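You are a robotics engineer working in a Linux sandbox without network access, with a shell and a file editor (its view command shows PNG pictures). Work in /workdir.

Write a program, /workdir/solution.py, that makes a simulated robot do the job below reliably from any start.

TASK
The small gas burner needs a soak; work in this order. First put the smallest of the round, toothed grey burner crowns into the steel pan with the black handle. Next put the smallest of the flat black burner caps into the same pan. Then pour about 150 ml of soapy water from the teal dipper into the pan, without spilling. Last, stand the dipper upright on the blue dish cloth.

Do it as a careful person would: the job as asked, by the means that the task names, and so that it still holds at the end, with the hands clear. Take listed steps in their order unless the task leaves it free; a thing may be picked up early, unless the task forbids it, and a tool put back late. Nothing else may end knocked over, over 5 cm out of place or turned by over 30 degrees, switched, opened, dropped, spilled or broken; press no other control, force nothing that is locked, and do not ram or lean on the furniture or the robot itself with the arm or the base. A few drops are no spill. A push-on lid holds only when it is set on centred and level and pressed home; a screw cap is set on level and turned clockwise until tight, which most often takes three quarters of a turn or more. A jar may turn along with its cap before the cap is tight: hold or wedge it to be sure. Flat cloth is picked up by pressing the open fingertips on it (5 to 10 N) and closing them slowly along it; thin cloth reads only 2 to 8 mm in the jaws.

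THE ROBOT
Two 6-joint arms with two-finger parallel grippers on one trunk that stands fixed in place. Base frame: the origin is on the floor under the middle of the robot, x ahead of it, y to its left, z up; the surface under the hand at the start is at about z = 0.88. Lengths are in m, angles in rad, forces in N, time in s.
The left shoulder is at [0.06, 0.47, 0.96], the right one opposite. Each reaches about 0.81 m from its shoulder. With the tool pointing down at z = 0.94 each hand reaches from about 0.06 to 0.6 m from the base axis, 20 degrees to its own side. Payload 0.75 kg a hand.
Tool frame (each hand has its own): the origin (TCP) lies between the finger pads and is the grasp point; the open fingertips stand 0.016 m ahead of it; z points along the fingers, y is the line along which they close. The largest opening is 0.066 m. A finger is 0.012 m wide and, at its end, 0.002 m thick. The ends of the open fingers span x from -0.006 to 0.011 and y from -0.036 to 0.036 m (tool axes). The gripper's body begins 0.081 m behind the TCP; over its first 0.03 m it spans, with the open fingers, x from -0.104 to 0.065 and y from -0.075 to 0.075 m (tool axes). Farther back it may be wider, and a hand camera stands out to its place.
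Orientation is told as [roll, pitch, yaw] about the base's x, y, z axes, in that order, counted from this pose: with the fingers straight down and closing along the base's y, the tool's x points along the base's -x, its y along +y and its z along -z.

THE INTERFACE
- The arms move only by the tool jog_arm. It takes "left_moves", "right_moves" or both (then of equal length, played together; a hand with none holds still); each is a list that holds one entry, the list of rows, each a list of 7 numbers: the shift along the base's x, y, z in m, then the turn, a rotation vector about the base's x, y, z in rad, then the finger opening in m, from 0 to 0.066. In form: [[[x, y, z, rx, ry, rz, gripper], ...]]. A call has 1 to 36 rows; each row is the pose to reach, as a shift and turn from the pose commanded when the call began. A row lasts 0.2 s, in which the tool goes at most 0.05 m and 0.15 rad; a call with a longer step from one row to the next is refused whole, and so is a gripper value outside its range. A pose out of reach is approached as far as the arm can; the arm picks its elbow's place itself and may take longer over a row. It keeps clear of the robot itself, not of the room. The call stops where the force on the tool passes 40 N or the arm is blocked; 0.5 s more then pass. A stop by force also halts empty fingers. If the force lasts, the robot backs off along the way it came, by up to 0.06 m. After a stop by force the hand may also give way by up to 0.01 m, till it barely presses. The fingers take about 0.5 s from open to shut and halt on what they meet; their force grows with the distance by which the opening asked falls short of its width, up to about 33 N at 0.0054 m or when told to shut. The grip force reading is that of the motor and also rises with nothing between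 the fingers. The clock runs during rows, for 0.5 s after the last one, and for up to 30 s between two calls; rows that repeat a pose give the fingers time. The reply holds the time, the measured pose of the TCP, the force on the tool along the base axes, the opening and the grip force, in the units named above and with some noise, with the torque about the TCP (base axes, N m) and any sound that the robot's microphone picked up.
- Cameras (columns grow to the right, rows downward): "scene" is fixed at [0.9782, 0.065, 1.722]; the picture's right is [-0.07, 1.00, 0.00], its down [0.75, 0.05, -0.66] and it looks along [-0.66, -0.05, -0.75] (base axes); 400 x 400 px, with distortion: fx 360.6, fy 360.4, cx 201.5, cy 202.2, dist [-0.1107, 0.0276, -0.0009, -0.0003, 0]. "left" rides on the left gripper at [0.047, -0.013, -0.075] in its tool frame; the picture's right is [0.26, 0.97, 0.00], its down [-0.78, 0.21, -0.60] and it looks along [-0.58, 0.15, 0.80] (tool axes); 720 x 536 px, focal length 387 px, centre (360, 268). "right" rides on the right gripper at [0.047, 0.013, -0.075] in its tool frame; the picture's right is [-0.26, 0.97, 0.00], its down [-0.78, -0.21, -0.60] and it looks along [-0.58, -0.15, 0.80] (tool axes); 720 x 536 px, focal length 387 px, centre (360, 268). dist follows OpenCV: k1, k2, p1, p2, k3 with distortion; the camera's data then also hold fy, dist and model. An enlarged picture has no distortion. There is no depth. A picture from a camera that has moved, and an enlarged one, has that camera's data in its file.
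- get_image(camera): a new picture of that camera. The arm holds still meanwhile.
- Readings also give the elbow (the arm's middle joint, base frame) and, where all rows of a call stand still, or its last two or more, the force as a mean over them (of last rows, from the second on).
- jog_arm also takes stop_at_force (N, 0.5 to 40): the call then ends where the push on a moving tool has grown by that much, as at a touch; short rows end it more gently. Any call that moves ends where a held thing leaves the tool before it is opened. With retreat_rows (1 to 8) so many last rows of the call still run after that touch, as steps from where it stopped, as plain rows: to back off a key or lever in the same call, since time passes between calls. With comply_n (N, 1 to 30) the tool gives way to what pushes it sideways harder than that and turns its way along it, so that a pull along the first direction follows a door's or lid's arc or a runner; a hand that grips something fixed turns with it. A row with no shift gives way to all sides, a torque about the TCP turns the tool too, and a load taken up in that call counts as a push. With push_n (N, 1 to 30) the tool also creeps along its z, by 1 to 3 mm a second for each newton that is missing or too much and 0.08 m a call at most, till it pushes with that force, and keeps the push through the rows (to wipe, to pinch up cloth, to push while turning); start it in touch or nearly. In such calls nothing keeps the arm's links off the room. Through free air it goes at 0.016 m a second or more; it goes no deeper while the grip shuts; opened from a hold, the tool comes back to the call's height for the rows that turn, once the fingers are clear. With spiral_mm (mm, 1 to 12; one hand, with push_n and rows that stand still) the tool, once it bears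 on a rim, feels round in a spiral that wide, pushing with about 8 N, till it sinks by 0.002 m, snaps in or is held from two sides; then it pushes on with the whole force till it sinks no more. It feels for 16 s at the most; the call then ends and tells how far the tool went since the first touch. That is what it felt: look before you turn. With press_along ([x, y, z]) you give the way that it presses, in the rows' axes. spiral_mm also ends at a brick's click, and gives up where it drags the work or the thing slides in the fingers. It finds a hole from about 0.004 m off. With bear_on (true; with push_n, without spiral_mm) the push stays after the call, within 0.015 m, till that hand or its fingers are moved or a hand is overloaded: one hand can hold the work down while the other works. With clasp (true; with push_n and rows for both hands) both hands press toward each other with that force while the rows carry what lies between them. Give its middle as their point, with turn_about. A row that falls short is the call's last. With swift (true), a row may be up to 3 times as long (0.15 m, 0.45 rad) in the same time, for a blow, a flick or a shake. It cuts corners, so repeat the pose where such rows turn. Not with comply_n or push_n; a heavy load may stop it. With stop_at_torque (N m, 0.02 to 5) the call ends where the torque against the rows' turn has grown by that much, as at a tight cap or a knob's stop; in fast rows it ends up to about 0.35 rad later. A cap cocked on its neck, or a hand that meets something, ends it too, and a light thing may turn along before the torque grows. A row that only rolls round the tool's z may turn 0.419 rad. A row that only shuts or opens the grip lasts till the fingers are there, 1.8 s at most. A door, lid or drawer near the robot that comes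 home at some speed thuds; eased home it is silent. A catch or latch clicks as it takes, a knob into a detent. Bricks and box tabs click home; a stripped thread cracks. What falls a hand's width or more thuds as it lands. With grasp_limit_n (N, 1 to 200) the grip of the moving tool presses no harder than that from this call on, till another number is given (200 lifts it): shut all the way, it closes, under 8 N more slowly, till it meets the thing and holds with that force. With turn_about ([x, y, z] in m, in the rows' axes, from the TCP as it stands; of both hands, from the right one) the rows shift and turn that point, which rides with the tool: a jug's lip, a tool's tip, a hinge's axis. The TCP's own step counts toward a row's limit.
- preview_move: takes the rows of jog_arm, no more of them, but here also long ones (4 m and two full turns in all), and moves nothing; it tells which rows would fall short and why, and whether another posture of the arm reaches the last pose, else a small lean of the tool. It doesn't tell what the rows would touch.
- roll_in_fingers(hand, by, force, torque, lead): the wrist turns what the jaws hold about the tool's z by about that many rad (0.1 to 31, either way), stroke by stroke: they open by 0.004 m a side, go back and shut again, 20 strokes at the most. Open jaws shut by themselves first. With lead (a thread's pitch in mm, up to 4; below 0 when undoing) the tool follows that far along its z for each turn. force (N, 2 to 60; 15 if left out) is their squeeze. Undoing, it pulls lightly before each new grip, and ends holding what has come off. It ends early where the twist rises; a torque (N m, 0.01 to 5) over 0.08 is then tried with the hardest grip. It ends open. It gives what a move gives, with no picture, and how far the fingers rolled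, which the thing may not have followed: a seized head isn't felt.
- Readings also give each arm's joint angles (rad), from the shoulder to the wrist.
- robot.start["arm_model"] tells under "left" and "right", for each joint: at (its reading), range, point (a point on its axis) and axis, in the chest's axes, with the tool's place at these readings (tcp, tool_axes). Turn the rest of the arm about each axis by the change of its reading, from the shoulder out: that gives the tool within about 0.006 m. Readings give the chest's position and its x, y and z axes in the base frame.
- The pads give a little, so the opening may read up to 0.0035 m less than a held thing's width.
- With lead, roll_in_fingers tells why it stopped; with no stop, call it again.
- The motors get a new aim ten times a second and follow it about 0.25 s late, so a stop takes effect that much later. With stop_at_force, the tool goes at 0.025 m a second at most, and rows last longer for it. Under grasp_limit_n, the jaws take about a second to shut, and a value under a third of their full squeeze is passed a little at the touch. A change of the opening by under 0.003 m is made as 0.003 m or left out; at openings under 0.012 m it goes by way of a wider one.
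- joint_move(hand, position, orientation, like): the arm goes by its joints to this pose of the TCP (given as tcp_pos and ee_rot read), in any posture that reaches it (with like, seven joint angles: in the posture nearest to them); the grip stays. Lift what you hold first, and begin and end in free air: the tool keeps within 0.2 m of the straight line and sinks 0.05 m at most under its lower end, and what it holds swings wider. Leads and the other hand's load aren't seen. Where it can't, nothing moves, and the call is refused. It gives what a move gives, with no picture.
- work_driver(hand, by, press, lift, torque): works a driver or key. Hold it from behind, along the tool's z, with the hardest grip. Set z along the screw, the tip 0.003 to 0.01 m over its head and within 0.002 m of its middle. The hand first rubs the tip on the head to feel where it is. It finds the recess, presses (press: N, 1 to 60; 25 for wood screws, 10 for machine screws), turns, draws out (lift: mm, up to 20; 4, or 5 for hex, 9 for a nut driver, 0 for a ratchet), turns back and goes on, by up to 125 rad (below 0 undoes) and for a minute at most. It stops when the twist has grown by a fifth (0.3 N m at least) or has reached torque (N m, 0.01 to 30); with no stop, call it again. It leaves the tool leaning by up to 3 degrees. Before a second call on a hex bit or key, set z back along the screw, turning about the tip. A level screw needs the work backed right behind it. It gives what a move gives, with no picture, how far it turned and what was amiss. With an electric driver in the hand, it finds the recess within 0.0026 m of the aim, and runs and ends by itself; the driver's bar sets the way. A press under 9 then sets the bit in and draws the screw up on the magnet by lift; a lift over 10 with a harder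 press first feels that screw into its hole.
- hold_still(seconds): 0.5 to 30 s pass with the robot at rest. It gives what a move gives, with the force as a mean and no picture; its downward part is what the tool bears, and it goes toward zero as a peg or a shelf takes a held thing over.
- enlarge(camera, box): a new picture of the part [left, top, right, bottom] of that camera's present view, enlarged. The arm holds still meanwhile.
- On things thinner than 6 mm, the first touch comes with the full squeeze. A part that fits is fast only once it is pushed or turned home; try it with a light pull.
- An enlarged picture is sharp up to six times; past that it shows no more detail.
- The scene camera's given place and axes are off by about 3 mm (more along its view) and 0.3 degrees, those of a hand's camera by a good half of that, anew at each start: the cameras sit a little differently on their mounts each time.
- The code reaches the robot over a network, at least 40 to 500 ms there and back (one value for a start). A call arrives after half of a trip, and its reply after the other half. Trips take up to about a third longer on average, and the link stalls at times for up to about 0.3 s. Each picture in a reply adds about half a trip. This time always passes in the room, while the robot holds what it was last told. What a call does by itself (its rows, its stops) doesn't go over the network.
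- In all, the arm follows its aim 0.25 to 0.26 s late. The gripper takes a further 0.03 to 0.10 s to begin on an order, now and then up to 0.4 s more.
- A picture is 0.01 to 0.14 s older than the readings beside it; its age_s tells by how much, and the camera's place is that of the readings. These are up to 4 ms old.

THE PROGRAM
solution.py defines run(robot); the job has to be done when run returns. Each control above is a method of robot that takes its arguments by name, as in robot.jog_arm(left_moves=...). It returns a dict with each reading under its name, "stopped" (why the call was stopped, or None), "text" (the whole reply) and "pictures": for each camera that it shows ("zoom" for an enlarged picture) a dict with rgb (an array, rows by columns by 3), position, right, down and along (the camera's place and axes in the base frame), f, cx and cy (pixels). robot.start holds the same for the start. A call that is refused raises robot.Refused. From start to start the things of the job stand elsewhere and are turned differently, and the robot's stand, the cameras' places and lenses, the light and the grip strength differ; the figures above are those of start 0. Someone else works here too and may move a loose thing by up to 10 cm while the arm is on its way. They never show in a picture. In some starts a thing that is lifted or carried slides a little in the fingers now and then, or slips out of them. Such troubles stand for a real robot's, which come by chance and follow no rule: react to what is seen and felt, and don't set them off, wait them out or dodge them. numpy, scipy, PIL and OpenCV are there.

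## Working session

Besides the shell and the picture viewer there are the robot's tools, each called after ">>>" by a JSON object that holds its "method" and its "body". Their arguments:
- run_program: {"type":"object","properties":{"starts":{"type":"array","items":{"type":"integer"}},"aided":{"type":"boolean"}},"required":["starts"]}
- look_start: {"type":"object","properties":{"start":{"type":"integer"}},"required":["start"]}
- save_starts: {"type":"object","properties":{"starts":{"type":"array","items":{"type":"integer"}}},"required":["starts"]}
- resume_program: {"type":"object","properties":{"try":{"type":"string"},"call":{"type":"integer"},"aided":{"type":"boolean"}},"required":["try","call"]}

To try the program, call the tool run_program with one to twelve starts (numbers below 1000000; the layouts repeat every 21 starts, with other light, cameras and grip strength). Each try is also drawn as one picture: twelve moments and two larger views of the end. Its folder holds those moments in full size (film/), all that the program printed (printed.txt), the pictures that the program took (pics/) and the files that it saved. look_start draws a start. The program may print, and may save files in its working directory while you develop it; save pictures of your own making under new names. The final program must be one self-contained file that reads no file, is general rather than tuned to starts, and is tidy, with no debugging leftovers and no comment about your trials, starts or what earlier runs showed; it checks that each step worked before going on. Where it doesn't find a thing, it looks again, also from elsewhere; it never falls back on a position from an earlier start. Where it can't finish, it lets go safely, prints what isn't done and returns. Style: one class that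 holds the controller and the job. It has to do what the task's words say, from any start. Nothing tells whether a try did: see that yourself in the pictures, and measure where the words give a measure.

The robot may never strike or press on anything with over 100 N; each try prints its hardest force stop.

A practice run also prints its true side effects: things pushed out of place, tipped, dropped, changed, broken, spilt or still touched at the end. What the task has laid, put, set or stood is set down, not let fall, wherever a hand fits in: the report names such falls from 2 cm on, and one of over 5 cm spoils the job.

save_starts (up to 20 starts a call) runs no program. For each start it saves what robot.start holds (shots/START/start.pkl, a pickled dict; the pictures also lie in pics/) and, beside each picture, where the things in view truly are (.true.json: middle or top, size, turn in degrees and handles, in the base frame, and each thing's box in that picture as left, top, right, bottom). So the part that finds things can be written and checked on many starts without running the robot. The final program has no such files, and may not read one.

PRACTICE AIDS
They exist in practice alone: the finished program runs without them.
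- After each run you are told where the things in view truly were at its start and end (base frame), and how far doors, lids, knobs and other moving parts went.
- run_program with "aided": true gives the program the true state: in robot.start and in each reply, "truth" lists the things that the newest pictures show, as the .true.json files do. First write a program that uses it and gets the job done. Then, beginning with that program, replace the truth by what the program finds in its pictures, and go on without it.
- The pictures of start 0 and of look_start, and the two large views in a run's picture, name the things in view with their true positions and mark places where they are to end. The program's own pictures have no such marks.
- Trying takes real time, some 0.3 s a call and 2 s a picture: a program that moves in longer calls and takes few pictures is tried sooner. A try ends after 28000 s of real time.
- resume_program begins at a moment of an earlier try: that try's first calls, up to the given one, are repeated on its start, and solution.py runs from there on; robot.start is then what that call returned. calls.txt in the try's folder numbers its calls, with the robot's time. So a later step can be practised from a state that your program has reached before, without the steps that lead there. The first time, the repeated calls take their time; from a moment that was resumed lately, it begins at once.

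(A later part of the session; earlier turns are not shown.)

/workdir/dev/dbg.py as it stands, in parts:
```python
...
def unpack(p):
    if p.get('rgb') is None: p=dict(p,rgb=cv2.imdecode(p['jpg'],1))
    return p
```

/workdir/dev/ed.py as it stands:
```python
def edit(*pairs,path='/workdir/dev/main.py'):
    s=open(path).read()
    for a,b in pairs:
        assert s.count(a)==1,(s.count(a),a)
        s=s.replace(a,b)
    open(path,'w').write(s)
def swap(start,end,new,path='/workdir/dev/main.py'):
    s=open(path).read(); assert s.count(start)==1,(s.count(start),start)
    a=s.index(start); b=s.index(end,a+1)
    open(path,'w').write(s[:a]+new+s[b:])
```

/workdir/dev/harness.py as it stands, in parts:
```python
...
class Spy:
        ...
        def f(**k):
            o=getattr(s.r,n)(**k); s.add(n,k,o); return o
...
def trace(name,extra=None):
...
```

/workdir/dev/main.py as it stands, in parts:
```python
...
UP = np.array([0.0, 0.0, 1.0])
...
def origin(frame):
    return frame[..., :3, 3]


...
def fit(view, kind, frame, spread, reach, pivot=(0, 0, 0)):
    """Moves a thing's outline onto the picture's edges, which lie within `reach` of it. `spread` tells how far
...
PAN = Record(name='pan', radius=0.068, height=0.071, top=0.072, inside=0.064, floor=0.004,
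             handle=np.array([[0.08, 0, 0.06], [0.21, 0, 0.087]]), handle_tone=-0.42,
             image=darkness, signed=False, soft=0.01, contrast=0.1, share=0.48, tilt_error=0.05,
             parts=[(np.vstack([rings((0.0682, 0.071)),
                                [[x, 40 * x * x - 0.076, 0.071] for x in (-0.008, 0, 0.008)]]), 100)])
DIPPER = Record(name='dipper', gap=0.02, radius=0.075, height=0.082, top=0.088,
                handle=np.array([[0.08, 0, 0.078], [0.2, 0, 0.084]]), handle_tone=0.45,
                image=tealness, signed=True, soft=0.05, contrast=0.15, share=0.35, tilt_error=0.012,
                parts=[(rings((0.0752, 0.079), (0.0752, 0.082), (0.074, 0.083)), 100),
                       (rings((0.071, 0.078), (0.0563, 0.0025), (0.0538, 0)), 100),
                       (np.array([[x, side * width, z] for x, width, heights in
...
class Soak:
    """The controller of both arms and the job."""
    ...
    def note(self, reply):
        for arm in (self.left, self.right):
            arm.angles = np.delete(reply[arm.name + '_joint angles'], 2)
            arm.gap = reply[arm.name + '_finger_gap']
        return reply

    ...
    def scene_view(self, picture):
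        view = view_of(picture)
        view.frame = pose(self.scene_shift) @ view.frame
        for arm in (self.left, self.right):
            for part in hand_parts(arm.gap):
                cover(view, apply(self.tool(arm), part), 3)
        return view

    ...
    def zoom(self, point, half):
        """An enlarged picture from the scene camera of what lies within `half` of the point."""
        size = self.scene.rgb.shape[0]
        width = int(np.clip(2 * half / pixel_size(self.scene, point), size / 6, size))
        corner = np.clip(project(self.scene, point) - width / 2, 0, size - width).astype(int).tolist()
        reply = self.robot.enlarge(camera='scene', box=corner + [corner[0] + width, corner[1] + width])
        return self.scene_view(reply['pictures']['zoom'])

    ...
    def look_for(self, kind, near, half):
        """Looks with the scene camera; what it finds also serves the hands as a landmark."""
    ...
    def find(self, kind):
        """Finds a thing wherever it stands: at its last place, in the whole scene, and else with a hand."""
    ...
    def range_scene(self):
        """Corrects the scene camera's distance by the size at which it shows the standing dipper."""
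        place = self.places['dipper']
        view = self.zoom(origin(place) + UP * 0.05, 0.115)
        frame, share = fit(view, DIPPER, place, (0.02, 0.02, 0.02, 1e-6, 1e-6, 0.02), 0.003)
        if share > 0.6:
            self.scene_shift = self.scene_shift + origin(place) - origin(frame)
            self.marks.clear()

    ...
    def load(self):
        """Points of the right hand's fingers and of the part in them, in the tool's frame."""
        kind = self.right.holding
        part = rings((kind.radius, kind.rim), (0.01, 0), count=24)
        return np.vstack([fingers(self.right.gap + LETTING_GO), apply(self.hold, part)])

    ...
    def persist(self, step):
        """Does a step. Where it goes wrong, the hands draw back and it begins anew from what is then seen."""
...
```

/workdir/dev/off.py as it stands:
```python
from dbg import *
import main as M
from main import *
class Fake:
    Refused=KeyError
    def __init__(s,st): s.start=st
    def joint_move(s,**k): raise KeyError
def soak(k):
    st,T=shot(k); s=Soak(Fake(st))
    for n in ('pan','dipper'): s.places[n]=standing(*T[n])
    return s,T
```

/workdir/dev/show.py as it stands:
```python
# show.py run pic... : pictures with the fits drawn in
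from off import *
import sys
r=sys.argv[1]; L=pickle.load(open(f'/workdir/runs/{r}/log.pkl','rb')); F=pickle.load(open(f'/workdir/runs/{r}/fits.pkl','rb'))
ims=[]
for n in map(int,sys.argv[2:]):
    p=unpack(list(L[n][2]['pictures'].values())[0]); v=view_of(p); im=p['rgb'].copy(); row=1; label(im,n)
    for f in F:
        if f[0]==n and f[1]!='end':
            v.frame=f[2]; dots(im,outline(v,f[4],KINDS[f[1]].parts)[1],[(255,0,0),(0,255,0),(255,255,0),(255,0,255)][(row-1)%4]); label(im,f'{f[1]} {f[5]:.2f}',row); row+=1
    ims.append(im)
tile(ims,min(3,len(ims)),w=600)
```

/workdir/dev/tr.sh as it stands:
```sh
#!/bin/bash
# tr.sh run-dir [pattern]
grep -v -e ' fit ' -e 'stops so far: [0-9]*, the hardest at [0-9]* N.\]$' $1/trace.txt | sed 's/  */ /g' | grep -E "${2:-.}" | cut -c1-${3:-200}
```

```bash
cd /workdir/dev; python show.py 032_start110 6 8 16 17 18 105; sed 's/  */ /g' ../runs/032_start110/trace.txt | head -24 | cut -c1-170
```

```text
 [3-3 t4 c0.0] travel(left, <[0.26 0.47 1.13] y180 l0.0>) -> None miss [ 0.4 -0.6 0.1] [0.1 0.3 0.1] F [8.7, 0.8, 10.0] m 0.27
 [4-4 t9 c0.0] travel(right, <[ 0.26 -0.47 1.13] y180 l0.0>) -> None miss [-1.6 -0.9 0.8] [ 0.1 0.3 -0. ] F [9.8, 1.8, 9.5] m 0.27
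 [6-6 t9 c0.0] look_for(dipper, [0.291 0.207 0.962], 0.075) -> False 
 [8-8 t9 c0.1] look_for(dipper, [0.291 0.207 0.962], 0.075) -> False 
 [9-9 t15 c0.0] travel(left, <[0.296 0.1728 1.0841] y128 l11.5>) -> None miss [0.3 2.3 0.3] [ 0. 0.4 -0.1] F [-7.6, 10.3, -6.0] m 0.68
 [10-10 t15 c0.1] sight(left, dipper, [0.3585 0.094 0.88 ], 0.15) -> False dq [0. 0. 0. 0. 0. 0.] T [0. 0. 0.] m [0. 0. 0.]
 [11-11 t19 c0.0] travel(left, <[0.3931 0.2881 1.0841] y151 l11.5>) -> None miss [ 4.6 -3.1 -3.2] [ 0.1 -0.1 0. ] F [8.1, -6.9, 7.1] m 0.69
 [12-12 t19 c0.0] sight(left, dipper, [0.4813 0.2399 0.88 ], 0.15) -> False dq [0. 0. 0. 0. 0. 0.] T [0. 0. 0.] m [0. 0. 0.]
 [13-13 t23 c0.0] travel(left, <[0.1976 0.1163 1.0841] y111 l11.5>) -> None miss [-3.1 8. 4.6] [-0.2 0. -0. ] F [3.0, -4.0, -3.3] m 0.67
 [14-14 t23 c0.0] sight(left, dipper, [0.234 0.0226 0.88 ], 0.15) -> False dq [0. 0. 0. 0. 0. 0.] T [0. 0. 0.] m [0. 0. 0.]
 [15-15 t27 c0.0] travel(left, <[0.1841 0.3138 1.0841] y128 l11.5>) -> None miss [ 3.2 -2.4 1.2] [-0.1 -0.3 -0. ] F [7.0, -6.2, 8.5] m 0.59
 . fit dipper pic 16 <[0.2708 0.2134 0.8708] y73 l4.1> share 0.82
 . fit dipper pic 16 <[0.3547 0.3167 0.8834] y-165 l1.1> share 0.09
 . fit dipper pic 16 <[0.3676 0.3462 0.8739] y-108 l0.5> share 0.11
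 [16-16 t27 c0.2] sight(left, dipper, [0.2466 0.235 0.88 ], 0.15) -> True err [nan nan nan] yaw 73.6 dq [ 0.1 -0.2 -0.1 -2.8 -2.3 -0.1] T [-2.4 0.1 -0.4] m [ 0. -0. 0.]
 [3-16 t27 c1.0] find(dipper) -> None 
 . fit dipper pic 17 <[0.2929 0.2061 0.879 ] y73 l0.0> share 0.49
 [17-17 t27 c0.1] range_scene() -> None [0. 0. 0.]
 . fit dipper pic 18 <[0.2924 0.2068 0.88 ] y77 l0.0> share 0.82
 . fit dipper pic 18 <[0.2924 0.2068 0.88 ] y77 l0.0> share 0.82
 [18-18 t27 c0.1] look_for(dipper, [0.2946 0.2129 0.8801], 0.02) -> True err [nan nan nan] yaw 76.9
 [18-18 t27 c0.1] find(dipper) -> None 
 [19-19 t33 c0.0] travel(left, <[0.26 0.47 1.13] y180 l0.0>) -> None miss [ 0.4 -0.9 -1.8] [0.2 0.1 0. ] F [-6.4, -1.5, -10.1] m 0.24
 . fit pan pic 21 <[ 0.437 -0.0663 0.88 ] y-3 l0.0> share 0.79
```

View /tmp/m.png

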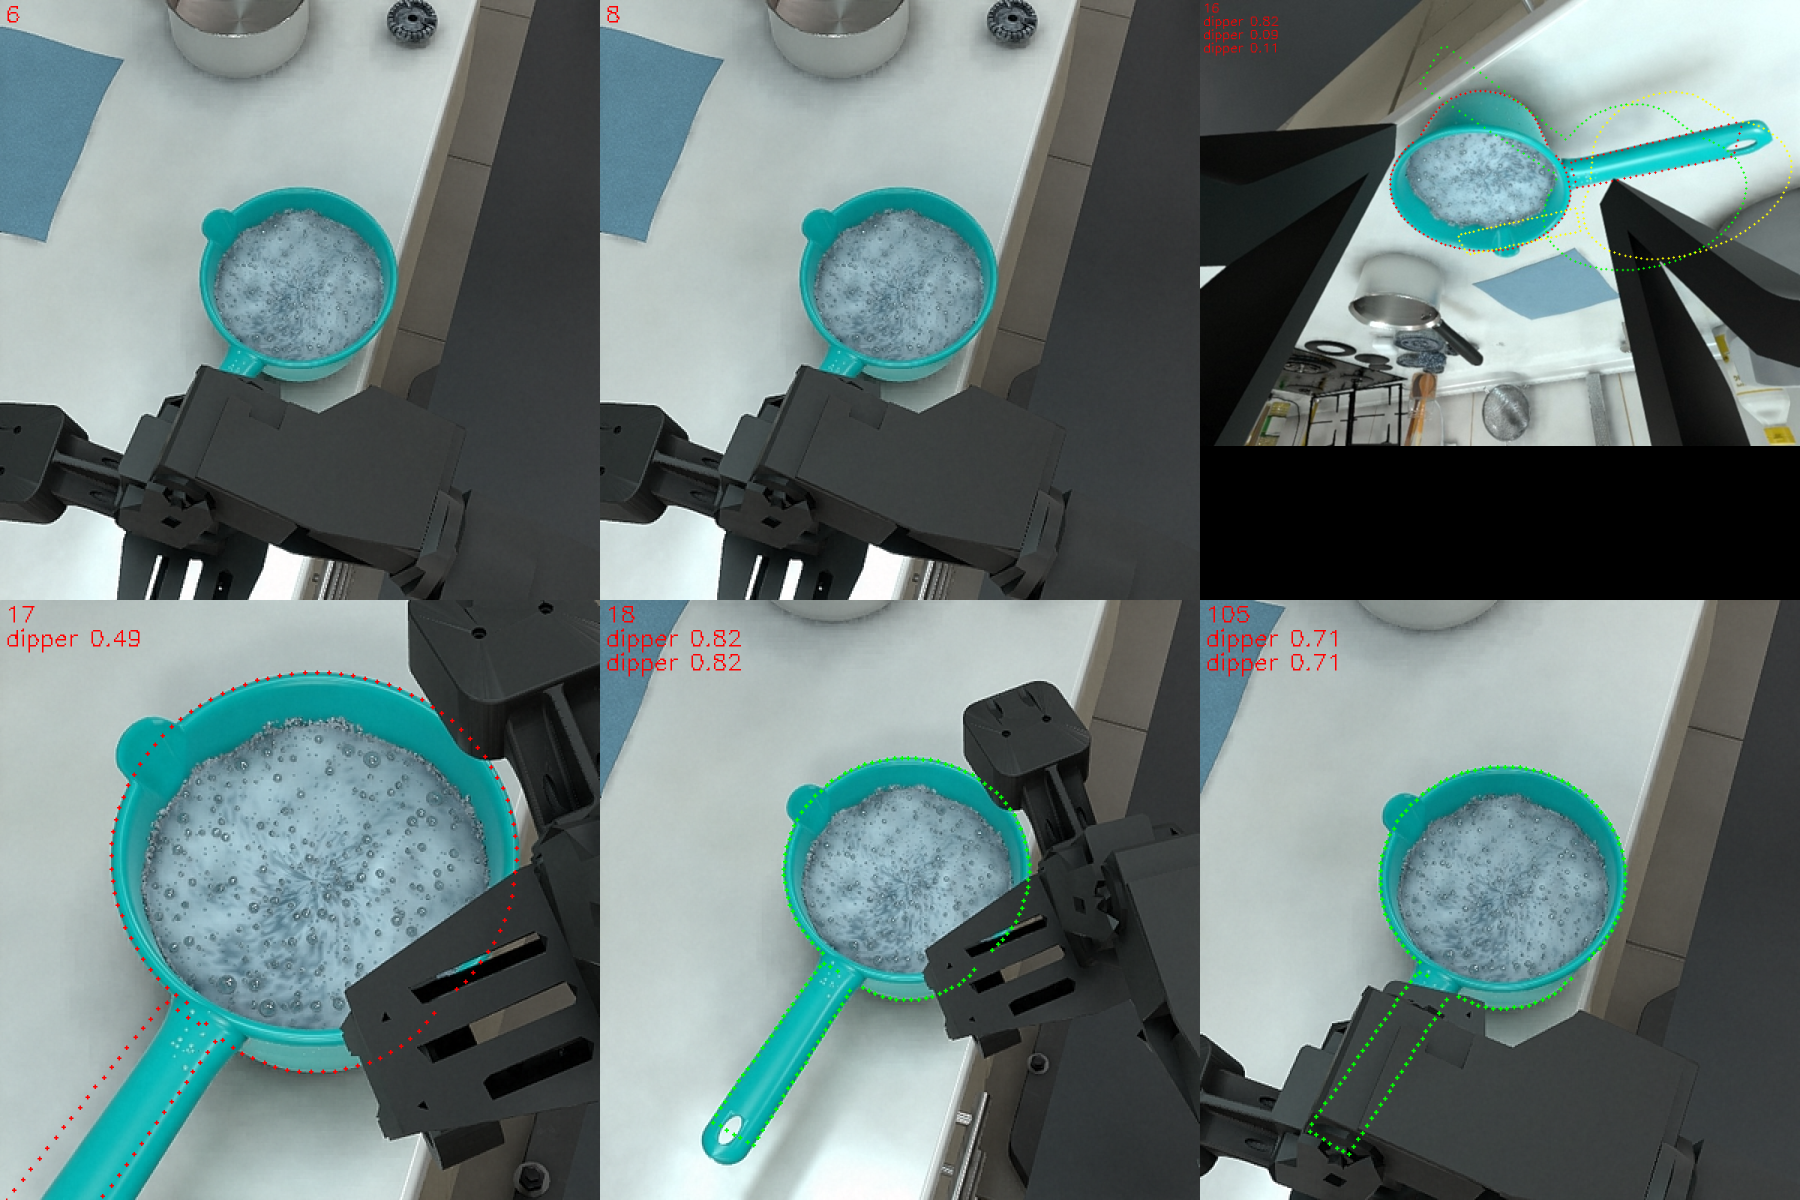

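```bash
cd /workdir/dev; cat > t54.py <<'E'
from off import *
import glob,re,sys
for d in sorted(sum([glob.glob(f'/workdir/runs/{p}*') for p in sys.argv[1:]],[])):
    L=pickle.load(open(d+'/log.pkl','rb')); F=pickle.load(open(d+'/fits.pkl','rb'))
    st=dict(L[0][2]); st['pictures']={c:unpack(p) for c,p in st['pictures'].items()}
    s=Soak(Fake(st)); R=lambda n:[x[2] for x in L[:n+1] if 'left_joint angles' in x[2]][-1]
    n=[int(m) for m in re.findall(r'\[(\d+)-\d+ t\d+ c[\d.]+\] range_scene',open(d+'/trace.txt').read())][0]
    s.note(R(n)); f=[f for f in F if f[0]==n][0]; v=s.scene_view(unpack(L[n][2]['pictures']['zoom']))
    out=[]
    for yaw,reach in ((.02,.003),(.05,.006),(.05,.008)):
        fr,sh=fit(v,DIPPER,f[3],(.02,.02,.02,1e-6,1e-6,yaw),reach); out.append(f'{((origin(f[3])-origin(fr))*1e3).round(1)} {sh:.2f}')
    print(d[-12:],' | '.join(out))
E
python t54.py 032 030
```

```text
030_start112 [-0.5 -0.3 -1.2] 0.89 | [-0.5 -0.3 -1.2] 0.89 | [-0.5 -0.3 -1.2] 0.89
030_start113 [ 0.4 -0.  -0.3] 0.91 | [ 0.4  0.  -0.3] 0.91 | [ 0.4 -0.  -0.3] 0.91
030_start114 [-0.9  0.5 -1.2] 0.90 | [-0.9  0.5 -1.2] 0.89 | [-0.9  0.5 -1.2] 0.89
030_start115 [-1.2 -1.  -2.9] 0.85 | [-1.2 -1.  -2.9] 0.85 | [-1.2 -1.  -2.9] 0.85
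030_start116 [ 0.7 -0.9  0.7] 0.85 | [ 0.7 -0.9  0.7] 0.85 | [ 0.7 -0.9  0.7] 0.85
030_start117 [-0.3  0.7 -1.3] 0.86 | [-0.3  0.7 -1.3] 0.84 | [-0.3  0.7 -1.3] 0.84
030_start118 [0.1 0.4 0.4] 0.95 | [0.1 0.4 0.4] 0.95 | [0.1 0.4 0.4] 0.95
030_start119 [ 0.9 -1.   1.1] 0.94 | [ 0.9 -1.   1.1] 0.95 | [ 0.9 -1.   1.1] 0.95
030_start120 [-0.5 -0.  -0.7] 0.89 | [-0.5 -0.  -0.7] 0.89 | [-0.5 -0.  -0.7] 0.89
030_start121 [ 2.5 -0.7  3.8] 0.93 | [ 2.5 -0.7  3.8] 0.93 | [ 2.5 -0.7  3.8] 0.93
030_start122 [-1.5  2.8 -2.8] 0.87 | [-1.5  2.8 -2.8] 0.87 | [-1.5  2.8 -2.8] 0.87
030_start123 [-1.1 -0.  -1.5] 0.89 | [-1.1 -0.  -1.5] 0.89 | [-1.1 -0.  -1.5] 0.89
032_start101 [ 0.9 -6.9  5.7] 0.95 | [ 0.9 -6.9  5.7] 0.95 | [ 0.9 -6.9  5.7] 0.95
032_start110 [1.7 6.8 1. ] 0.51 | [1.7 6.8 0.9] 0.51 | [ 4.   2.8 -7.3] 0.68
032_start111 [ 0.   0.1 -0.2] 0.93 | [ 0.   0.1 -0.2] 0.93 | [ 0.   0.1 -0.2] 0.93
032_start115 [-1.2 -1.  -2.9] 0.85 | [-1.2 -1.  -2.9] 0.85 | [-1.2 -1.  -2.9] 0.85
032_start120 [-0.5 -0.  -0.7] 0.89 | [-0.5 -0.  -0.7] 0.89 | [-0.5 -0.  -0.7] 0.89
/032_start48 [-0.1 -0.  -0. ] 0.93 | [-0.1 -0.  -0. ] 0.93 | [-0.1 -0.  -0. ] 0.93
/032_start55 [1.2 0.7 1.6] 0.87 | [1.2 0.7 1.6] 0.87 | [1.2 0.7 1.6] 0.87
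/032_start61 [ 1.2 -2.   1.9] 0.92 | [ 1.2 -2.   1.9] 0.91 | [ 1.2 -2.   1.9] 0.91
```

```bash
cd /workdir/dev; python - <<'E'
from ed import *
edit(
("""        place = self.places['dipper']
        view = self.zoom(origin(place) + UP * 0.05, 0.115)
""","""        if not self.look_for(DIPPER, origin(self.places['dipper']), 0.02):
            return
        place = self.places['dipper']
        view = self.zoom(origin(place) + UP * 0.05, 0.115)
"""))
E
cat main.py harness.py > ../solution.py; sed -n 240,250p ../runs/032_start101/calls.txt | cut -c1-120; cat t50.py
```

```text
240 567.9 s enlarge
241 570.1 s jog_arm
242 570.4 s enlarge
243 572.7 s jog_arm
244 576.5 s jog_arm
245 583.3 s jog_arm
246 585.1 s jog_arm
247 585.3 s enlarge
248 585.8 s enlarge
249 592.6 s jog_arm
250 594.2 s jog_arm
import glob,pickle,os,sys,numpy as np
tot={'dipper':0,'crown':0,'cap':0}
lo=int(sys.argv[1])
for d in sorted(glob.glob('/workdir/runs/*')):
    if not os.path.exists(d+'/log.pkl') or int(os.path.basename(d)[:3])<lo: continue
    L=[(n,x[2]) for n,x in enumerate(pickle.load(open(d+'/log.pkl','rb'))) if 'left_grip_force' in x[2] and 'right_grip_force' in x[2]]
    ev=[]
    for (_,p),(n,o) in zip(L,L[1:]):
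        for a in ('left','right'):
            H=lambda o:o[a+'_grip_force']>10 and o[a+'_finger_gap']>.01
            h,hp=H(o),H(p)
            nm=lambda o:'dipper' if a=='left' else 'cap' if o[a+'_finger_gap']>.05 else 'crown'
            if h and not hp: tot[nm(o)]+=1; t0=o['time_s']; z0=o[a+'_tcp_pos'][2]
            if hp and not h and o[a+'_finger_gap']<.01: ev.append(f"{nm(p)} LOST@{n} t+{o['time_s']-t0:.0f} dz{(o[a+'_tcp_pos'][2]-z0)*1e3:.0f}")
            if hp and h and abs(o[a+'_finger_gap']-p[a+'_finger_gap'])>.0012: ev.append(f"{nm(p)} gap@{n} t+{o['time_s']-t0:.0f} {p[a+'_finger_gap']*1e3:.1f}>{o[a+'_finger_gap']*1e3:.1f}")
    if ev: print(os.path.basename(d),'; '.join(ev))
print(tot)
```

```bash
cd /workdir/dev; cat > exp_pour.py <<'E'

def experiment(s):
    s.find(DIPPER); s.range_scene(); s.find(DIPPER); s.find(PAN)
    s.persist(s.pour); print('poured', s.poured); s.persist(s.stand_dipper)
E
cat main.py harness.py exp_pour.py > ../solution.py
```

```text
(no output)
```

>>> {"method": "resume_program", "body": {"try": "032_start101", "call": 245}}

```text
start 101: the program ran to its end; ended at 583 s after 0 calls; force stops 0; side effects: none; picture: runs/033_start101/film.png
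truly, at the start (base frame, m): small burner crown middle [0.388, -0.215, 0.89], turned -24.0 degrees; milk pan middle [0.515, -0.064, 0.929], turned 0.0 degrees; small burner cap middle [0.373, -0.299, 0.882], turned -135.0 degrees; water dipper middle [0.365, 0.203, 0.925], turned -68.0 degrees; dish cloth middle [0.628, 0.113, 0.881], its own corners [[0.521, 0.209, 0.881], [0.529, 0.013, 0.881], [0.728, 0.02, 0.881], [0.72, 0.217, 0.881]], 100% lying open; washing up bowl middle [0.685, 0.505, 0.955], turned 0.0 degrees
truly, at the end (base frame, m): small burner crown middle [0.443, -0.061, 0.897], turned -110.0 degrees; milk pan middle [0.515, -0.064, 0.929], turned 0.0 degrees; small burner cap middle [0.432, -0.03, 0.897], turned 19.0 degrees; water dipper middle [0.266, 0.146, 0.925], turned -152.0 degrees; dish cloth middle [0.628, 0.113, 0.881], its own corners [[0.521, 0.209, 0.881], [0.529, 0.013, 0.881], [0.728, 0.02, 0.881], [0.72, 0.217, 0.881]], 100% lying open; wok burner ring middle [0.615, -0.528, 0.883], turned -90.0 degrees
truly, parts that move: cleaning cupboard door turns from 0 (shut) to 108 (open) degrees: 0 at the start, 0 to 0 on the way, 0 at the end
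                          ~~~~~~~~~~~~~^^^^^^^^
  File "solution.py", line 436, in describe
    mount = inv(pose(start[name + '_tcp_pos'], rotation)) @ view_of(start['pictures'][name]).frame
                                                                    ~~~~~~~~~~~~~~~~~^^^^^^
KeyError: 'left'
```

```bash
cd /workdir/dev; ls *.py | tr '\n' ' '; grep -l "resum\|log.pkl" *.py | head -3; cat > exp_pour.py <<'E'

_init=Soak.__init__
def init(s,robot):
    st=dict(robot.start); pics={}
    for c in ('scene','left','right'):
        o=robot.get_image(camera=c); pics[c]=o['pictures'][c]
    st['pictures']=pics
    if 'arm_model' not in st: st['arm_model']=pickle.load(open('/workdir/runs/032_start101/log.pkl','rb'))[0][2]['arm_model']
    robot.start=st; _init(s,robot)
Soak.__init__=init
def experiment(s):
    s.find(DIPPER); s.range_scene(); s.find(DIPPER); s.find(PAN)
    s.persist(s.pour); print('poured', s.poured); s.persist(s.stand_dipper)
E
cat main.py harness.py exp_pour.py > ../solution.py
```

```text
base.py caphold.py chk_scene.py creep.py dbg.py ed.py ends.py exp1.py exp2.py exp3.py exp4.py exp5.py exp6.py exp_parts.py exp_pour.py fix1.py fix10.py fix11.py fix12.py fix13.py fix14.py fix15.py fix16.py fix17.py fix18.py fix19.py fix2.py fix20.py fix21.py fix3.py fix4.py fix5.py fix6.py fix7.py fix8.py fix9.py geo.py gshow.py harness.py jumps.py kin.py main.py main_regrip.py main_v1.py main_v2.py main_v3.py main_v4.py main_v5.py main_v6.py main_v7.py main_v8.py mont.py off.py p_head.py panset.py shape.py show.py slide.py t1.py t10.py t11.py t12.py t13.py t14.py t15.py t16.py t17.py t18.py t19.py t2.py t20.py t21.py t22.py t23.py t24.py t25.py t26.py t27.py t28.py t29.py t3.py t30.py t31.py t32.py t33.py t34.py t4.py t40.py t41.py t42.py t43.py t44.py t45.py t5.py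 t50.py t51.py t52.py t53.py t54.py t6.py t7.py t8.py t9.py base.py
caphold.py
creep.py
```

>>> {"method": "resume_program", "body": {"try": "032_start101", "call": 245}}

```text
start 101: the program ran to its end; ended at 756 s after 90 calls; force stops 0; side effects: none; picture: runs/034_start101/film.png
truly, at the start (base frame, m): small burner crown middle [0.388, -0.215, 0.89], turned -24.0 degrees; milk pan middle [0.515, -0.064, 0.929], turned 0.0 degrees; small burner cap middle [0.373, -0.299, 0.882], turned -135.0 degrees; water dipper middle [0.365, 0.203, 0.925], turned -68.0 degrees; dish cloth middle [0.628, 0.113, 0.881], its own corners [[0.521, 0.209, 0.881], [0.529, 0.013, 0.881], [0.728, 0.02, 0.881], [0.72, 0.217, 0.881]], 100% lying open; washing up bowl middle [0.685, 0.505, 0.955], turned 0.0 degrees
truly, at the end (base frame, m): small burner crown middle [0.443, -0.061, 0.897], turned -110.0 degrees; milk pan middle [0.515, -0.064, 0.929], turned 0.0 degrees; water dipper middle [0.578, 0.152, 0.926], turned 149.0 degrees; dish cloth middle [0.628, 0.113, 0.881], its own corners [[0.523, 0.21, 0.881], [0.529, 0.013, 0.881], [0.728, 0.019, 0.881], [0.72, 0.216, 0.881]], 100% lying open; top drawer middle [0.467, 0.375, 0.756], slid to 0.0 (shut 0.0, open 0.475); wok burner ring middle [0.615, -0.528, 0.883], turned -90.0 degrees
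truly, parts that move: top drawer slides from 0 (shut) to 475 (open) mm: 0 at the start, 0 to 0 on the way, 0 at the end; second drawer slides from 0 (shut) to 475 (open) mm: 0 at the start, 0 to 0 on the way, 0 at the end
poured 160.29172354485695
```

```bash
cd /workdir/dev; cat main.py harness.py > ../solution.py
```

```text
(no output)
```

>>> {"method": "run_program", "body": {"starts": [130,131,132,133,134,135,136,137,138,139,140,141]}}

```text
start 130: the program ran to its end; ended at 385 s after 164 calls; force stops 0; side effects: none; picture: runs/035_start130/film.png
truly, at the start (base frame, m): small burner crown middle [0.473, -0.207, 0.89], turned -62.0 degrees; milk pan middle [0.353, -0.044, 0.929], turned -170.0 degrees; small burner cap middle [0.4, -0.295, 0.882], turned 19.0 degrees; water dipper middle [0.362, 0.16, 0.925], turned -177.0 degrees; dish cloth middle [0.628, 0.113, 0.881], its own corners [[0.521, 0.209, 0.881], [0.529, 0.013, 0.881], [0.728, 0.02, 0.881], [0.72, 0.217, 0.881]], 100% lying open; washing up bowl middle [0.685, 0.505, 0.955], turned 0.0 degrees
truly, at the end (base frame, m): small burner crown middle [0.429, -0.037, 0.897], turned 167.0 degrees; milk pan middle [0.353, -0.044, 0.929], turned -170.0 degrees; water dipper middle [0.576, 0.152, 0.926], turned 150.0 degrees; dish cloth middle [0.628, 0.113, 0.881], its own corners [[0.521, 0.209, 0.881], [0.529, 0.012, 0.881], [0.728, 0.02, 0.881], [0.719, 0.217, 0.881]], 100% lying open; wok burner ring middle [0.615, -0.528, 0.883], turned -90.0 degrees
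Done; about 142 ml were poured.

start 131: the program ran to its end; ended at 430 s after 178 calls; force stops 0; side effects: none; picture: runs/035_start131/film.png
truly, at the start (base frame, m): small burner crown middle [0.282, -0.1, 0.89], turned 178.0 degrees; milk pan middle [0.515, -0.063, 0.929], turned 0.0 degrees; small burner cap middle [0.402, -0.304, 0.882], turned -47.0 degrees; water dipper middle [0.316, 0.274, 0.925], turned 77.0 degrees; dish cloth middle [0.628, 0.113, 0.881], its own corners [[0.521, 0.21, 0.881], [0.529, 0.013, 0.881], [0.728, 0.02, 0.881], [0.72, 0.217, 0.881]], 100% lying open
truly, at the end (base frame, m): small burner crown middle [0.435, -0.055, 0.897], turned -76.0 degrees; milk pan middle [0.512, -0.063, 0.929], turned 1.0 degrees; water dipper middle [0.572, 0.149, 0.926], turned 155.0 degrees; dish cloth middle [0.628, 0.113, 0.881], its own corners [[0.521, 0.209, 0.881], [0.529, 0.013, 0.881], [0.728, 0.02, 0.881], [0.72, 0.217, 0.881]], 100% lying open; wok burner ring middle [0.615, -0.528, 0.883], turned -90.0 degrees
truly, parts that move: top drawer slides from 0 (shut) to 475 (open) mm: 0 at the start, 0 to 0 on the way, 0 at the end
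Done; about 140 ml were poured.

start 132: the program ran to its end; ended at 363 s after 170 calls; force stops 0; side effects: spilled 8 ml or g; cap small was dropped, not set down; something was spilt; small burner cap was let fall 6 cm into its place; picture: runs/035_start132/film.png
truly, at the start (base frame, m): small burner crown middle [0.343, -0.082, 0.89], turned -143.0 degrees; milk pan middle [0.515, 0.037, 0.929], turned 0.0 degrees; small burner cap middle [0.479, -0.231, 0.882], turned 126.0 degrees; water dipper middle [0.347, 0.298, 0.925], turned -11.0 degrees; dish cloth middle [0.628, 0.213, 0.881], its own corners [[0.521, 0.31, 0.881], [0.529, 0.113, 0.881], [0.728, 0.12, 0.881], [0.72, 0.317, 0.881]], 100% lying open; wok burner ring middle [0.615, -0.428, 0.883], turned -90.0 degrees
truly, at the end (base frame, m): small burner crown middle [0.434, 0.077, 0.896], turned -135.0 degrees; milk pan middle [0.513, 0.037, 0.929], turned 0.0 degrees; water dipper middle [0.576, 0.253, 0.926], turned 149.0 degrees; dish cloth middle [0.628, 0.213, 0.881], its own corners [[0.523, 0.31, 0.881], [0.529, 0.113, 0.881], [0.727, 0.119, 0.881], [0.72, 0.316, 0.881]], 100% lying open; wok burner ring middle [0.615, -0.428, 0.883], turned -90.0 degrees
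truly, parts that move: top drawer slides from 0 (shut) to 475 (open) mm: 0 at the start, 0 to 0 on the way, 0 at the end
Trying again: the cap slipped out of the hand.
Done; about 147 ml were poured.

start 133: the program ran to its end; ended at 424 s after 184 calls; force stops 0; side effects: none; picture: runs/035_start133/film.png
truly, at the start (base frame, m): small burner crown middle [0.27, -0.095, 0.89], turned -129.0 degrees; milk pan middle [0.515, -0.013, 0.929], turned 0.0 degrees; small burner cap middle [0.417, -0.239, 0.882], turned -70.0 degrees; water dipper middle [0.361, 0.408, 0.925], turned 92.0 degrees; dish cloth middle [0.628, 0.163, 0.881], its own corners [[0.521, 0.26, 0.881], [0.529, 0.063, 0.881], [0.728, 0.07, 0.881], [0.72, 0.267, 0.881]], 100% lying open
truly, at the end (base frame, m): small burner crown middle [0.444, -0.008, 0.897], turned -33.0 degrees; milk pan middle [0.515, -0.013, 0.929], turned 0.0 degrees; small burner cap middle [0.468, 0.011, 0.897], turned 115.0 degrees; water dipper middle [0.573, 0.194, 0.926], turned 157.0 degrees; dish cloth middle [0.628, 0.163, 0.881], its own corners [[0.521, 0.259, 0.881], [0.529, 0.063, 0.881], [0.728, 0.07, 0.881], [0.72, 0.267, 0.881]], 100% lying open; wok burner ring middle [0.615, -0.478, 0.883], turned -90.0 degrees
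truly, parts that move: top drawer slides from 0 (shut) to 475 (open) mm: 0 at the start, 0 to 0 on the way, 0 at the end
Trying again: the crown is not where it was.
Done; about 151 ml were poured.

start 134: the program ran to its end; ended at 357 s after 174 calls; force stops 0; side effects: small burner cap was let fall 3 cm into its place; picture: runs/035_start134/film.png
truly, at the start (base frame, m): small burner crown middle [0.444, -0.205, 0.89], turned -164.0 degrees; milk pan middle [0.515, -0.064, 0.929], turned 0.0 degrees; small burner cap middle [0.489, -0.292, 0.882], turned 93.0 degrees; water dipper middle [0.383, 0.244, 0.925], turned 110.0 degrees; dish cloth middle [0.628, 0.113, 0.881], its own corners [[0.521, 0.209, 0.881], [0.529, 0.013, 0.881], [0.728, 0.02, 0.881], [0.72, 0.217, 0.881]], 100% lying open
truly, at the end (base frame, m): small burner crown middle [0.436, -0.062, 0.897], turned 105.0 degrees; milk pan middle [0.514, -0.063, 0.929], turned 0.0 degrees; water dipper middle [0.576, 0.151, 0.926], turned 150.0 degrees; dish cloth middle [0.628, 0.113, 0.881], its own corners [[0.521, 0.209, 0.881], [0.529, 0.013, 0.881], [0.728, 0.02, 0.881], [0.72, 0.217, 0.881]], 100% lying open; wok burner ring middle [0.615, -0.528, 0.883], turned -90.0 degrees
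truly, parts that move: top drawer slides from 0 (shut) to 475 (open) mm: 0 at the start, 0 to 0 on the way, 0 at the end
Trying again: the cap slipped out of the hand.
Done; about 143 ml were poured.

start 135: the program ran to its end; ended at 317 s after 159 calls; force stops 0; side effects: none; picture: runs/035_start135/film.png
truly, at the start (base frame, m): small burner crown middle [0.306, -0.136, 0.89], turned 51.0 degrees; milk pan middle [0.515, -0.063, 0.929], turned 0.0 degrees; small burner cap middle [0.442, -0.204, 0.882], turned 135.0 degrees; water dipper middle [0.351, 0.172, 0.925], turned 173.0 degrees; dish cloth middle [0.628, 0.113, 0.881], its own corners [[0.521, 0.21, 0.881], [0.529, 0.013, 0.881], [0.728, 0.02, 0.881], [0.72, 0.217, 0.881]], 100% lying open
truly, at the end (base frame, m): small burner crown middle [0.438, -0.063, 0.897], turned 99.0 degrees; milk pan middle [0.515, -0.063, 0.929], turned 0.0 degrees; water dipper middle [0.576, 0.151, 0.926], turned 150.0 degrees; dish cloth middle [0.628, 0.113, 0.881], its own corners [[0.523, 0.209, 0.881], [0.529, 0.013, 0.881], [0.728, 0.019, 0.881], [0.72, 0.216, 0.881]], 100% lying open; wok burner ring middle [0.615, -0.528, 0.883], turned -90.0 degrees
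truly, parts that move: top drawer slides from 0 (shut) to 475 (open) mm: 0 at the start, 0 to 0 on the way, 0 at the end
Done; about 142 ml were poured.

start 136: the program ran to its end; ended at 398 s after 194 calls; force stops 1, the hardest at 40 N; side effects: cap small was dropped, not set down; small burner cap was let fall 6 cm into its place; picture: runs/035_start136/film.png
truly, at the start (base frame, m): small burner crown middle [0.321, -0.123, 0.89], turned -122.0 degrees; milk pan middle [0.515, -0.063, 0.929], turned 0.0 degrees; small burner cap middle [0.334, -0.273, 0.882], turned -5.0 degrees; water dipper middle [0.333, 0.126, 0.925], turned 180.0 degrees; dish cloth middle [0.628, 0.113, 0.881], its own corners [[0.521, 0.21, 0.881], [0.529, 0.013, 0.881], [0.728, 0.02, 0.881], [0.72, 0.217, 0.881]], 100% lying open
truly, at the end (base frame, m): small burner crown middle [0.444, -0.06, 0.895], turned -60.0 degrees; milk pan middle [0.516, -0.063, 0.929], turned 1.0 degrees; small burner cap middle [0.408, -0.195, 0.882], turned 119.0 degrees; water dipper middle [0.577, 0.153, 0.926], turned 150.0 degrees; dish cloth middle [0.628, 0.113, 0.881], its own corners [[0.521, 0.21, 0.881], [0.529, 0.013, 0.881], [0.728, 0.02, 0.881], [0.72, 0.217, 0.881]], 100% lying open; wok burner ring middle [0.615, -0.528, 0.883], turned -90.0 degrees
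truly, parts that move: top drawer slides from 0 (shut) to 475 (open) mm: 0 at the start, 0 to 0 on the way, 0 at the end
Trying again: the fingers missed the cap.
Trying again: the cap slipped out of the hand.
Done; about 171 ml were poured.

start 137: the program ran to its end; ended at 365 s after 163 calls; force stops 0; side effects: none; picture: runs/035_start137/film.png
truly, at the start (base frame, m): small burner crown middle [0.36, -0.315, 0.89], turned -149.0 degrees; milk pan middle [0.515, -0.064, 0.929], turned 0.0 degrees; small burner cap middle [0.48, -0.354, 0.882], turned 19.0 degrees; water dipper middle [0.34, 0.224, 0.925], turned -123.0 degrees; dish cloth middle [0.628, 0.113, 0.881], its own corners [[0.521, 0.209, 0.881], [0.529, 0.013, 0.881], [0.728, 0.02, 0.881], [0.72, 0.217, 0.881]], 100% lying open
truly, at the end (base frame, m): small burner crown middle [0.441, -0.058, 0.897], turned 63.0 degrees; milk pan middle [0.515, -0.064, 0.929], turned 0.0 degrees; small burner cap middle [0.457, -0.03, 0.897], turned -113.0 degrees; water dipper middle [0.579, 0.151, 0.926], turned 150.0 degrees; dish cloth middle [0.629, 0.112, 0.881], its own corners [[0.525, 0.209, 0.881], [0.53, 0.013, 0.881], [0.728, 0.018, 0.881], [0.721, 0.215, 0.881]], 100% lying open; wok burner ring middle [0.615, -0.528, 0.883], turned -90.0 degrees
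truly, parts that move: top drawer slides from 0 (shut) to 475 (open) mm: 0 at the start, 0 to 0 on the way, 0 at the end
Done; about 143 ml were poured.

start 138: the program ran to its end; ended at 391 s after 173 calls; force stops 0; side effects: none; picture: runs/035_start138/film.png
truly, at the start (base frame, m): small burner crown middle [0.303, -0.32, 0.89], turned -33.0 degrees; milk pan middle [0.354, -0.121, 0.929], turned -151.0 degrees; small burner cap middle [0.492, -0.328, 0.882], turned 0.0 degrees; water dipper middle [0.383, 0.194, 0.925], turned 110.0 degrees; dish cloth middle [0.628, 0.063, 0.881], its own corners [[0.521, 0.159, 0.881], [0.529, -0.037, 0.881], [0.728, -0.03, 0.881], [0.72, 0.167, 0.881]], 100% lying open; washing up bowl middle [0.685, 0.455, 0.955], turned 0.0 degrees
truly, at the end (base frame, m): small burner crown middle [0.426, -0.085, 0.897], turned 149.0 degrees; milk pan middle [0.354, -0.121, 0.929], turned -151.0 degrees; water dipper middle [0.576, 0.093, 0.926], turned 150.0 degrees; dish cloth middle [0.628, 0.063, 0.881], its own corners [[0.521, 0.159, 0.881], [0.529, -0.037, 0.881], [0.728, -0.03, 0.881], [0.72, 0.167, 0.881]], 100% lying open; wok burner ring middle [0.615, -0.578, 0.883], turned -90.0 degrees
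Done; about 148 ml were poured.

start 139: the program ran to its end; ended at 430 s after 207 calls; force stops 0; side effects: spilled 14 ml or g; something was spilt; picture: runs/035_start139/film.png
truly, at the start (base frame, m): small burner crown middle [0.356, -0.269, 0.89], turned -80.0 degrees; milk pan middle [0.515, -0.063, 0.929], turned 0.0 degrees; small burner cap middle [0.464, -0.287, 0.882], turned -53.0 degrees; water dipper middle [0.351, 0.2, 0.925], turned 22.0 degrees; dish cloth middle [0.628, 0.113, 0.881], its own corners [[0.521, 0.21, 0.881], [0.529, 0.013, 0.881], [0.728, 0.02, 0.881], [0.72, 0.217, 0.881]], 100% lying open; washing up bowl middle [0.685, 0.505, 0.955], turned 0.0 degrees
truly, at the end (base frame, m): small burner crown middle [0.451, -0.098, 0.897], turned 155.0 degrees; milk pan middle [0.515, -0.063, 0.929], turned 1.0 degrees; water dipper middle [0.575, 0.15, 0.926], turned 150.0 degrees; dish cloth middle [0.628, 0.113, 0.881], its own corners [[0.522, 0.209, 0.881], [0.529, 0.013, 0.881], [0.728, 0.02, 0.881], [0.72, 0.217, 0.881]], 100% lying open; wok burner ring middle [0.615, -0.528, 0.883], turned -90.0 degrees
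truly, parts that move: top drawer slides from 0 (shut) to 475 (open) mm: 0 at the start, 0 to 0 on the way, 0 at the end
Trying again: the cap slipped out of the hand.
Done; about 151 ml were poured.

start 140: the program ran to its end; ended at 384 s after 198 calls; force stops 0; side effects: none; picture: runs/035_start140/film.png
truly, at the start (base frame, m): small burner crown middle [0.266, -0.103, 0.89], turned 168.0 degrees; milk pan middle [0.515, -0.063, 0.929], turned 0.0 degrees; small burner cap middle [0.414, -0.257, 0.882], turned -132.0 degrees; water dipper middle [0.346, 0.332, 0.925], turned 77.0 degrees; dish cloth middle [0.628, 0.113, 0.881], its own corners [[0.521, 0.21, 0.881], [0.529, 0.013, 0.881], [0.728, 0.02, 0.881], [0.72, 0.217, 0.881]], 100% lying open
truly, at the end (base frame, m): small burner crown middle [0.438, -0.061, 0.897], turned -80.0 degrees; milk pan middle [0.515, -0.063, 0.929], turned 0.0 degrees; water dipper middle [0.576, 0.151, 0.926], turned 149.0 degrees; dish cloth middle [0.628, 0.113, 0.881], its own corners [[0.521, 0.209, 0.881], [0.529, 0.013, 0.881], [0.728, 0.02, 0.881], [0.72, 0.217, 0.881]], 100% lying open; wok burner ring middle [0.615, -0.528, 0.883], turned -90.0 degrees
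truly, parts that move: top drawer slides from 0 (shut) to 475 (open) mm: 0 at the start, 0 to 0 on the way, 0 at the end
Trying again: the dipper slid in the hand.
Done; about 154 ml were poured.

start 141: the program ran to its end; ended at 371 s after 180 calls; force stops 0; side effects: none; picture: runs/035_start141/film.png
truly, at the start (base frame, m): small burner crown middle [0.31, -0.102, 0.89], turned -139.0 degrees; milk pan middle [0.515, 0.037, 0.929], turned 0.0 degrees; small burner cap middle [0.396, -0.192, 0.882], turned 18.0 degrees; water dipper middle [0.361, 0.264, 0.925], turned 174.0 degrees; dish cloth middle [0.628, 0.213, 0.881], its own corners [[0.521, 0.31, 0.881], [0.529, 0.113, 0.881], [0.728, 0.12, 0.881], [0.72, 0.317, 0.881]], 100% lying open; wok burner ring middle [0.615, -0.428, 0.883], turned -90.0 degrees
truly, at the end (base frame, m): small burner crown middle [0.447, 0.057, 0.897], turned -16.0 degrees; milk pan middle [0.515, 0.037, 0.929], turned 0.0 degrees; small burner cap middle [0.472, 0.055, 0.899], turned -174.0 degrees; water dipper middle [0.573, 0.248, 0.926], turned 152.0 degrees; dish cloth middle [0.628, 0.213, 0.881], its own corners [[0.522, 0.309, 0.881], [0.529, 0.113, 0.881], [0.728, 0.12, 0.881], [0.72, 0.317, 0.881]], 100% lying open; wok burner ring middle [0.615, -0.428, 0.883], turned -90.0 degrees
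truly, parts that move: top drawer slides from 0 (shut) to 475 (open) mm: 0 at the start, 0 to 0 on the way, 0 at the end
Done; about 156 ml were poured.
```

```bash
cd /workdir/dev; python t50.py 35; ./tr.sh ../runs/035_start136 'cap|>>|follow|low_way' 190 | head -70
```

```text
035_start132 cap LOST@74 t+12 dz89
035_start134 cap LOST@75 t+20 dz36
035_start135 dipper gap@145 t+74 18.1>19.6
035_start136 cap LOST@90 t+13 dz97
035_start139 crown gap@45 t+17 45.8>44.4; cap LOST@72 t+13 dz91
035_start140 dipper gap@104 t+4 18.9>23.7
{'dipper': 13, 'crown': 12, 'cap': 13}
 [14-14 t13 c0.1] look_for(cap, [ 0.3355 -0.2725 0.883 ], 0.0265) -> True err [nan nan nan] yaw -0.0
 [13-14 t13 c0.2] find(cap) -> None 
 [20-20 t20 c0.4] sight(right, cap) -> True err [nan nan nan] yaw 0.1 dq [ 0. -0.3 -0.4 0.7 0.7 0. ] T [-2. -0.6 1.9] m [-0. 0. -0.3]
 [22-22 t26 c0.3] sight(right, cap) -> True err [nan nan nan] yaw 0.6 dq [-0. -0.2 -0.3 0.4 0.4 -0.6] T [-2.3 -1.7 1.9] m [ 0.4 0.7 -0.3]
 [25-25 t38 c0.2] sight(right, cap) -> True err [nan nan nan] yaw 0.2 dq [ 0. -0.2 -0.4 0.2 0.3 -0.7] T [-2.2 -0.7 1.7] m [ 0.6 1.6 -0.4]
 [42-42 t72] follow at [ 0.3096 -0.1271 0.9221] miss [-0.9 -0.9 -1.2] q3 1.76 gap 0.0462
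 [43-42 t72 c0.1] low_way(<[ 0.441 -0.0598 0.9257] y62 l12.9>) -> . low 27 of 51
 [43-44 t87] follow at [ 0.3139 -0.1256 0.9236] miss [-0.7 -2.4 -3.7] q3 1.74 gap 0.046
 [46-46 t91] follow at [ 0.4417 -0.0602 0.9262] miss [ 0.7 -0.4 0.6] q3 1.11 gap 0.046
 [47-47 t92] follow at [ 0.4423 -0.0571 0.9219] miss [0. 0.2 1.2] q3 1.09 gap 0.046
 [48-48 t94] follow at [ 0.4424 -0.0563 0.9055] miss [ 0.1 1. -0.2] q3 1.12 gap 0.046
 [58-58 t117 c0.1] look_for(cap, [ 0.3345 -0.2739 0.8799], 0.02) -> True err [nan nan nan] yaw -0.0
 [58-58 t117 c0.1] find(cap) -> None 
 [59-58 t117 c0.0] plan_pinch(cap) -> <[0.0014 0.0014 0.013 ] y-135 l14.3> 
 [61-61 t123 c0.2] sight(right, cap) -> True err [nan nan nan] yaw -0.0 dq [ 0.1 0.6 -0.8 0.3 0.2 -0.9] T [-3.1 -3.3 1.7] m [ 0.2 1.8 -0.5]
 [63-63 t126 c0.2] sight(right, cap) -> True err [nan nan nan] yaw 0.1 dq [ 0.2 0.6 -0.9 0.4 0.5 -0.9] T [-1.6 -3.2 1.5] m [ 0.1 1.7 -0.8]
 [65-65 t128 c0.2] sight(right, cap) -> True err [nan nan nan] yaw 0.2 dq [ 0.2 0.6 -1. 0.5 0.8 -1.1] T [-0.3 -3.2 1.1] m [ 0.1 1.5 -0.9]
 >> 69 stopped in row 1 (right hand): the force on the tool passed its limit at 40 N (the readings are from after the stop); the commanded pose is now the measured one ['stops so far: 1, the
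 [56-70 t136] pick(cap) !! the fingers missed the cap
[56-70 t136] put_in_pan(cap) !! the fingers missed the cap
 [75-75 t146 c0.1] look_for(cap, [ 0.3342 -0.2729 0.8796], 0.02) -> True err [nan nan nan] yaw -0.0
 [75-75 t146 c0.1] find(cap) -> None 
 [76-75 t146 c0.0] plan_pinch(cap) -> <[0.0014 0.0014 0.013 ] y-135 l14.3> 
 [78-78 t153 c0.2] sight(right, cap) -> True err [nan nan nan] yaw -0.1 dq [ 0.1 0.6 -1. 0.5 0.8 -1.1] T [-0.3 -2.9 1.2] m [ 0.1 1.7 -0.9]
 [80-80 t156 c0.2] sight(right, cap) -> True err [nan nan nan] yaw -0.1 dq [ 0.1 0.6 -1. 0.5 0.8 -1.1] T [-0.5 -2.5 1.3] m [ 0.1 1.8 -0.9]
 [82-82 t159 c0.2] sight(right, cap) -> True err [nan nan nan] yaw 0.0 dq [ 0.1 0.6 -1. 0.5 0.9 -1. ] T [-0.4 -2.1 1.3] m [ 0.1 1.9 -0.9]
 [87-87 t167] follow at [ 0.3386 -0.2732 0.9159] miss [-0.7 0.5 -7.1] q3 1.82 gap 0.0525
 [73-87 t167 c0.9] pick(cap) -> None 
 [88-87 t167 c0.9] plan_setting(cap) -> <[ 0.4665 -0.0595 0.9233] y2 l17.2> 
 [88-87 t167 c0.1] low_way(<[ 0.4469 -0.0601 0.9433] y2 l17.2>) -> . low 33 of 51
 [88-88 t175] follow at [ 0.3836 -0.2135 0.9327] miss [-0.2 1.2 -1.8] q3 1.54 gap 0.0525
 >> 90 stopped in row 7 (right hand): the held thing left the tool; the commanded pose is now the measured one ['stops so far: 1, the hardest at 40 N', 'stopped in row 7 (right hand): the he
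 [88-90 t178] set_in_pan(cap) !! the cap slipped out of the hand
[73-90 t178] put_in_pan(cap) !! the cap slipped out of the hand
 [93-103 t217 c1.2] lies_in_pan(cap) -> True err [nan nan nan] yaw -0.4 true rel [nan nan nan] tilt None pan [nan nan nan]
[93-103 t217 c1.2] put_in_pan(cap) -> None 
```

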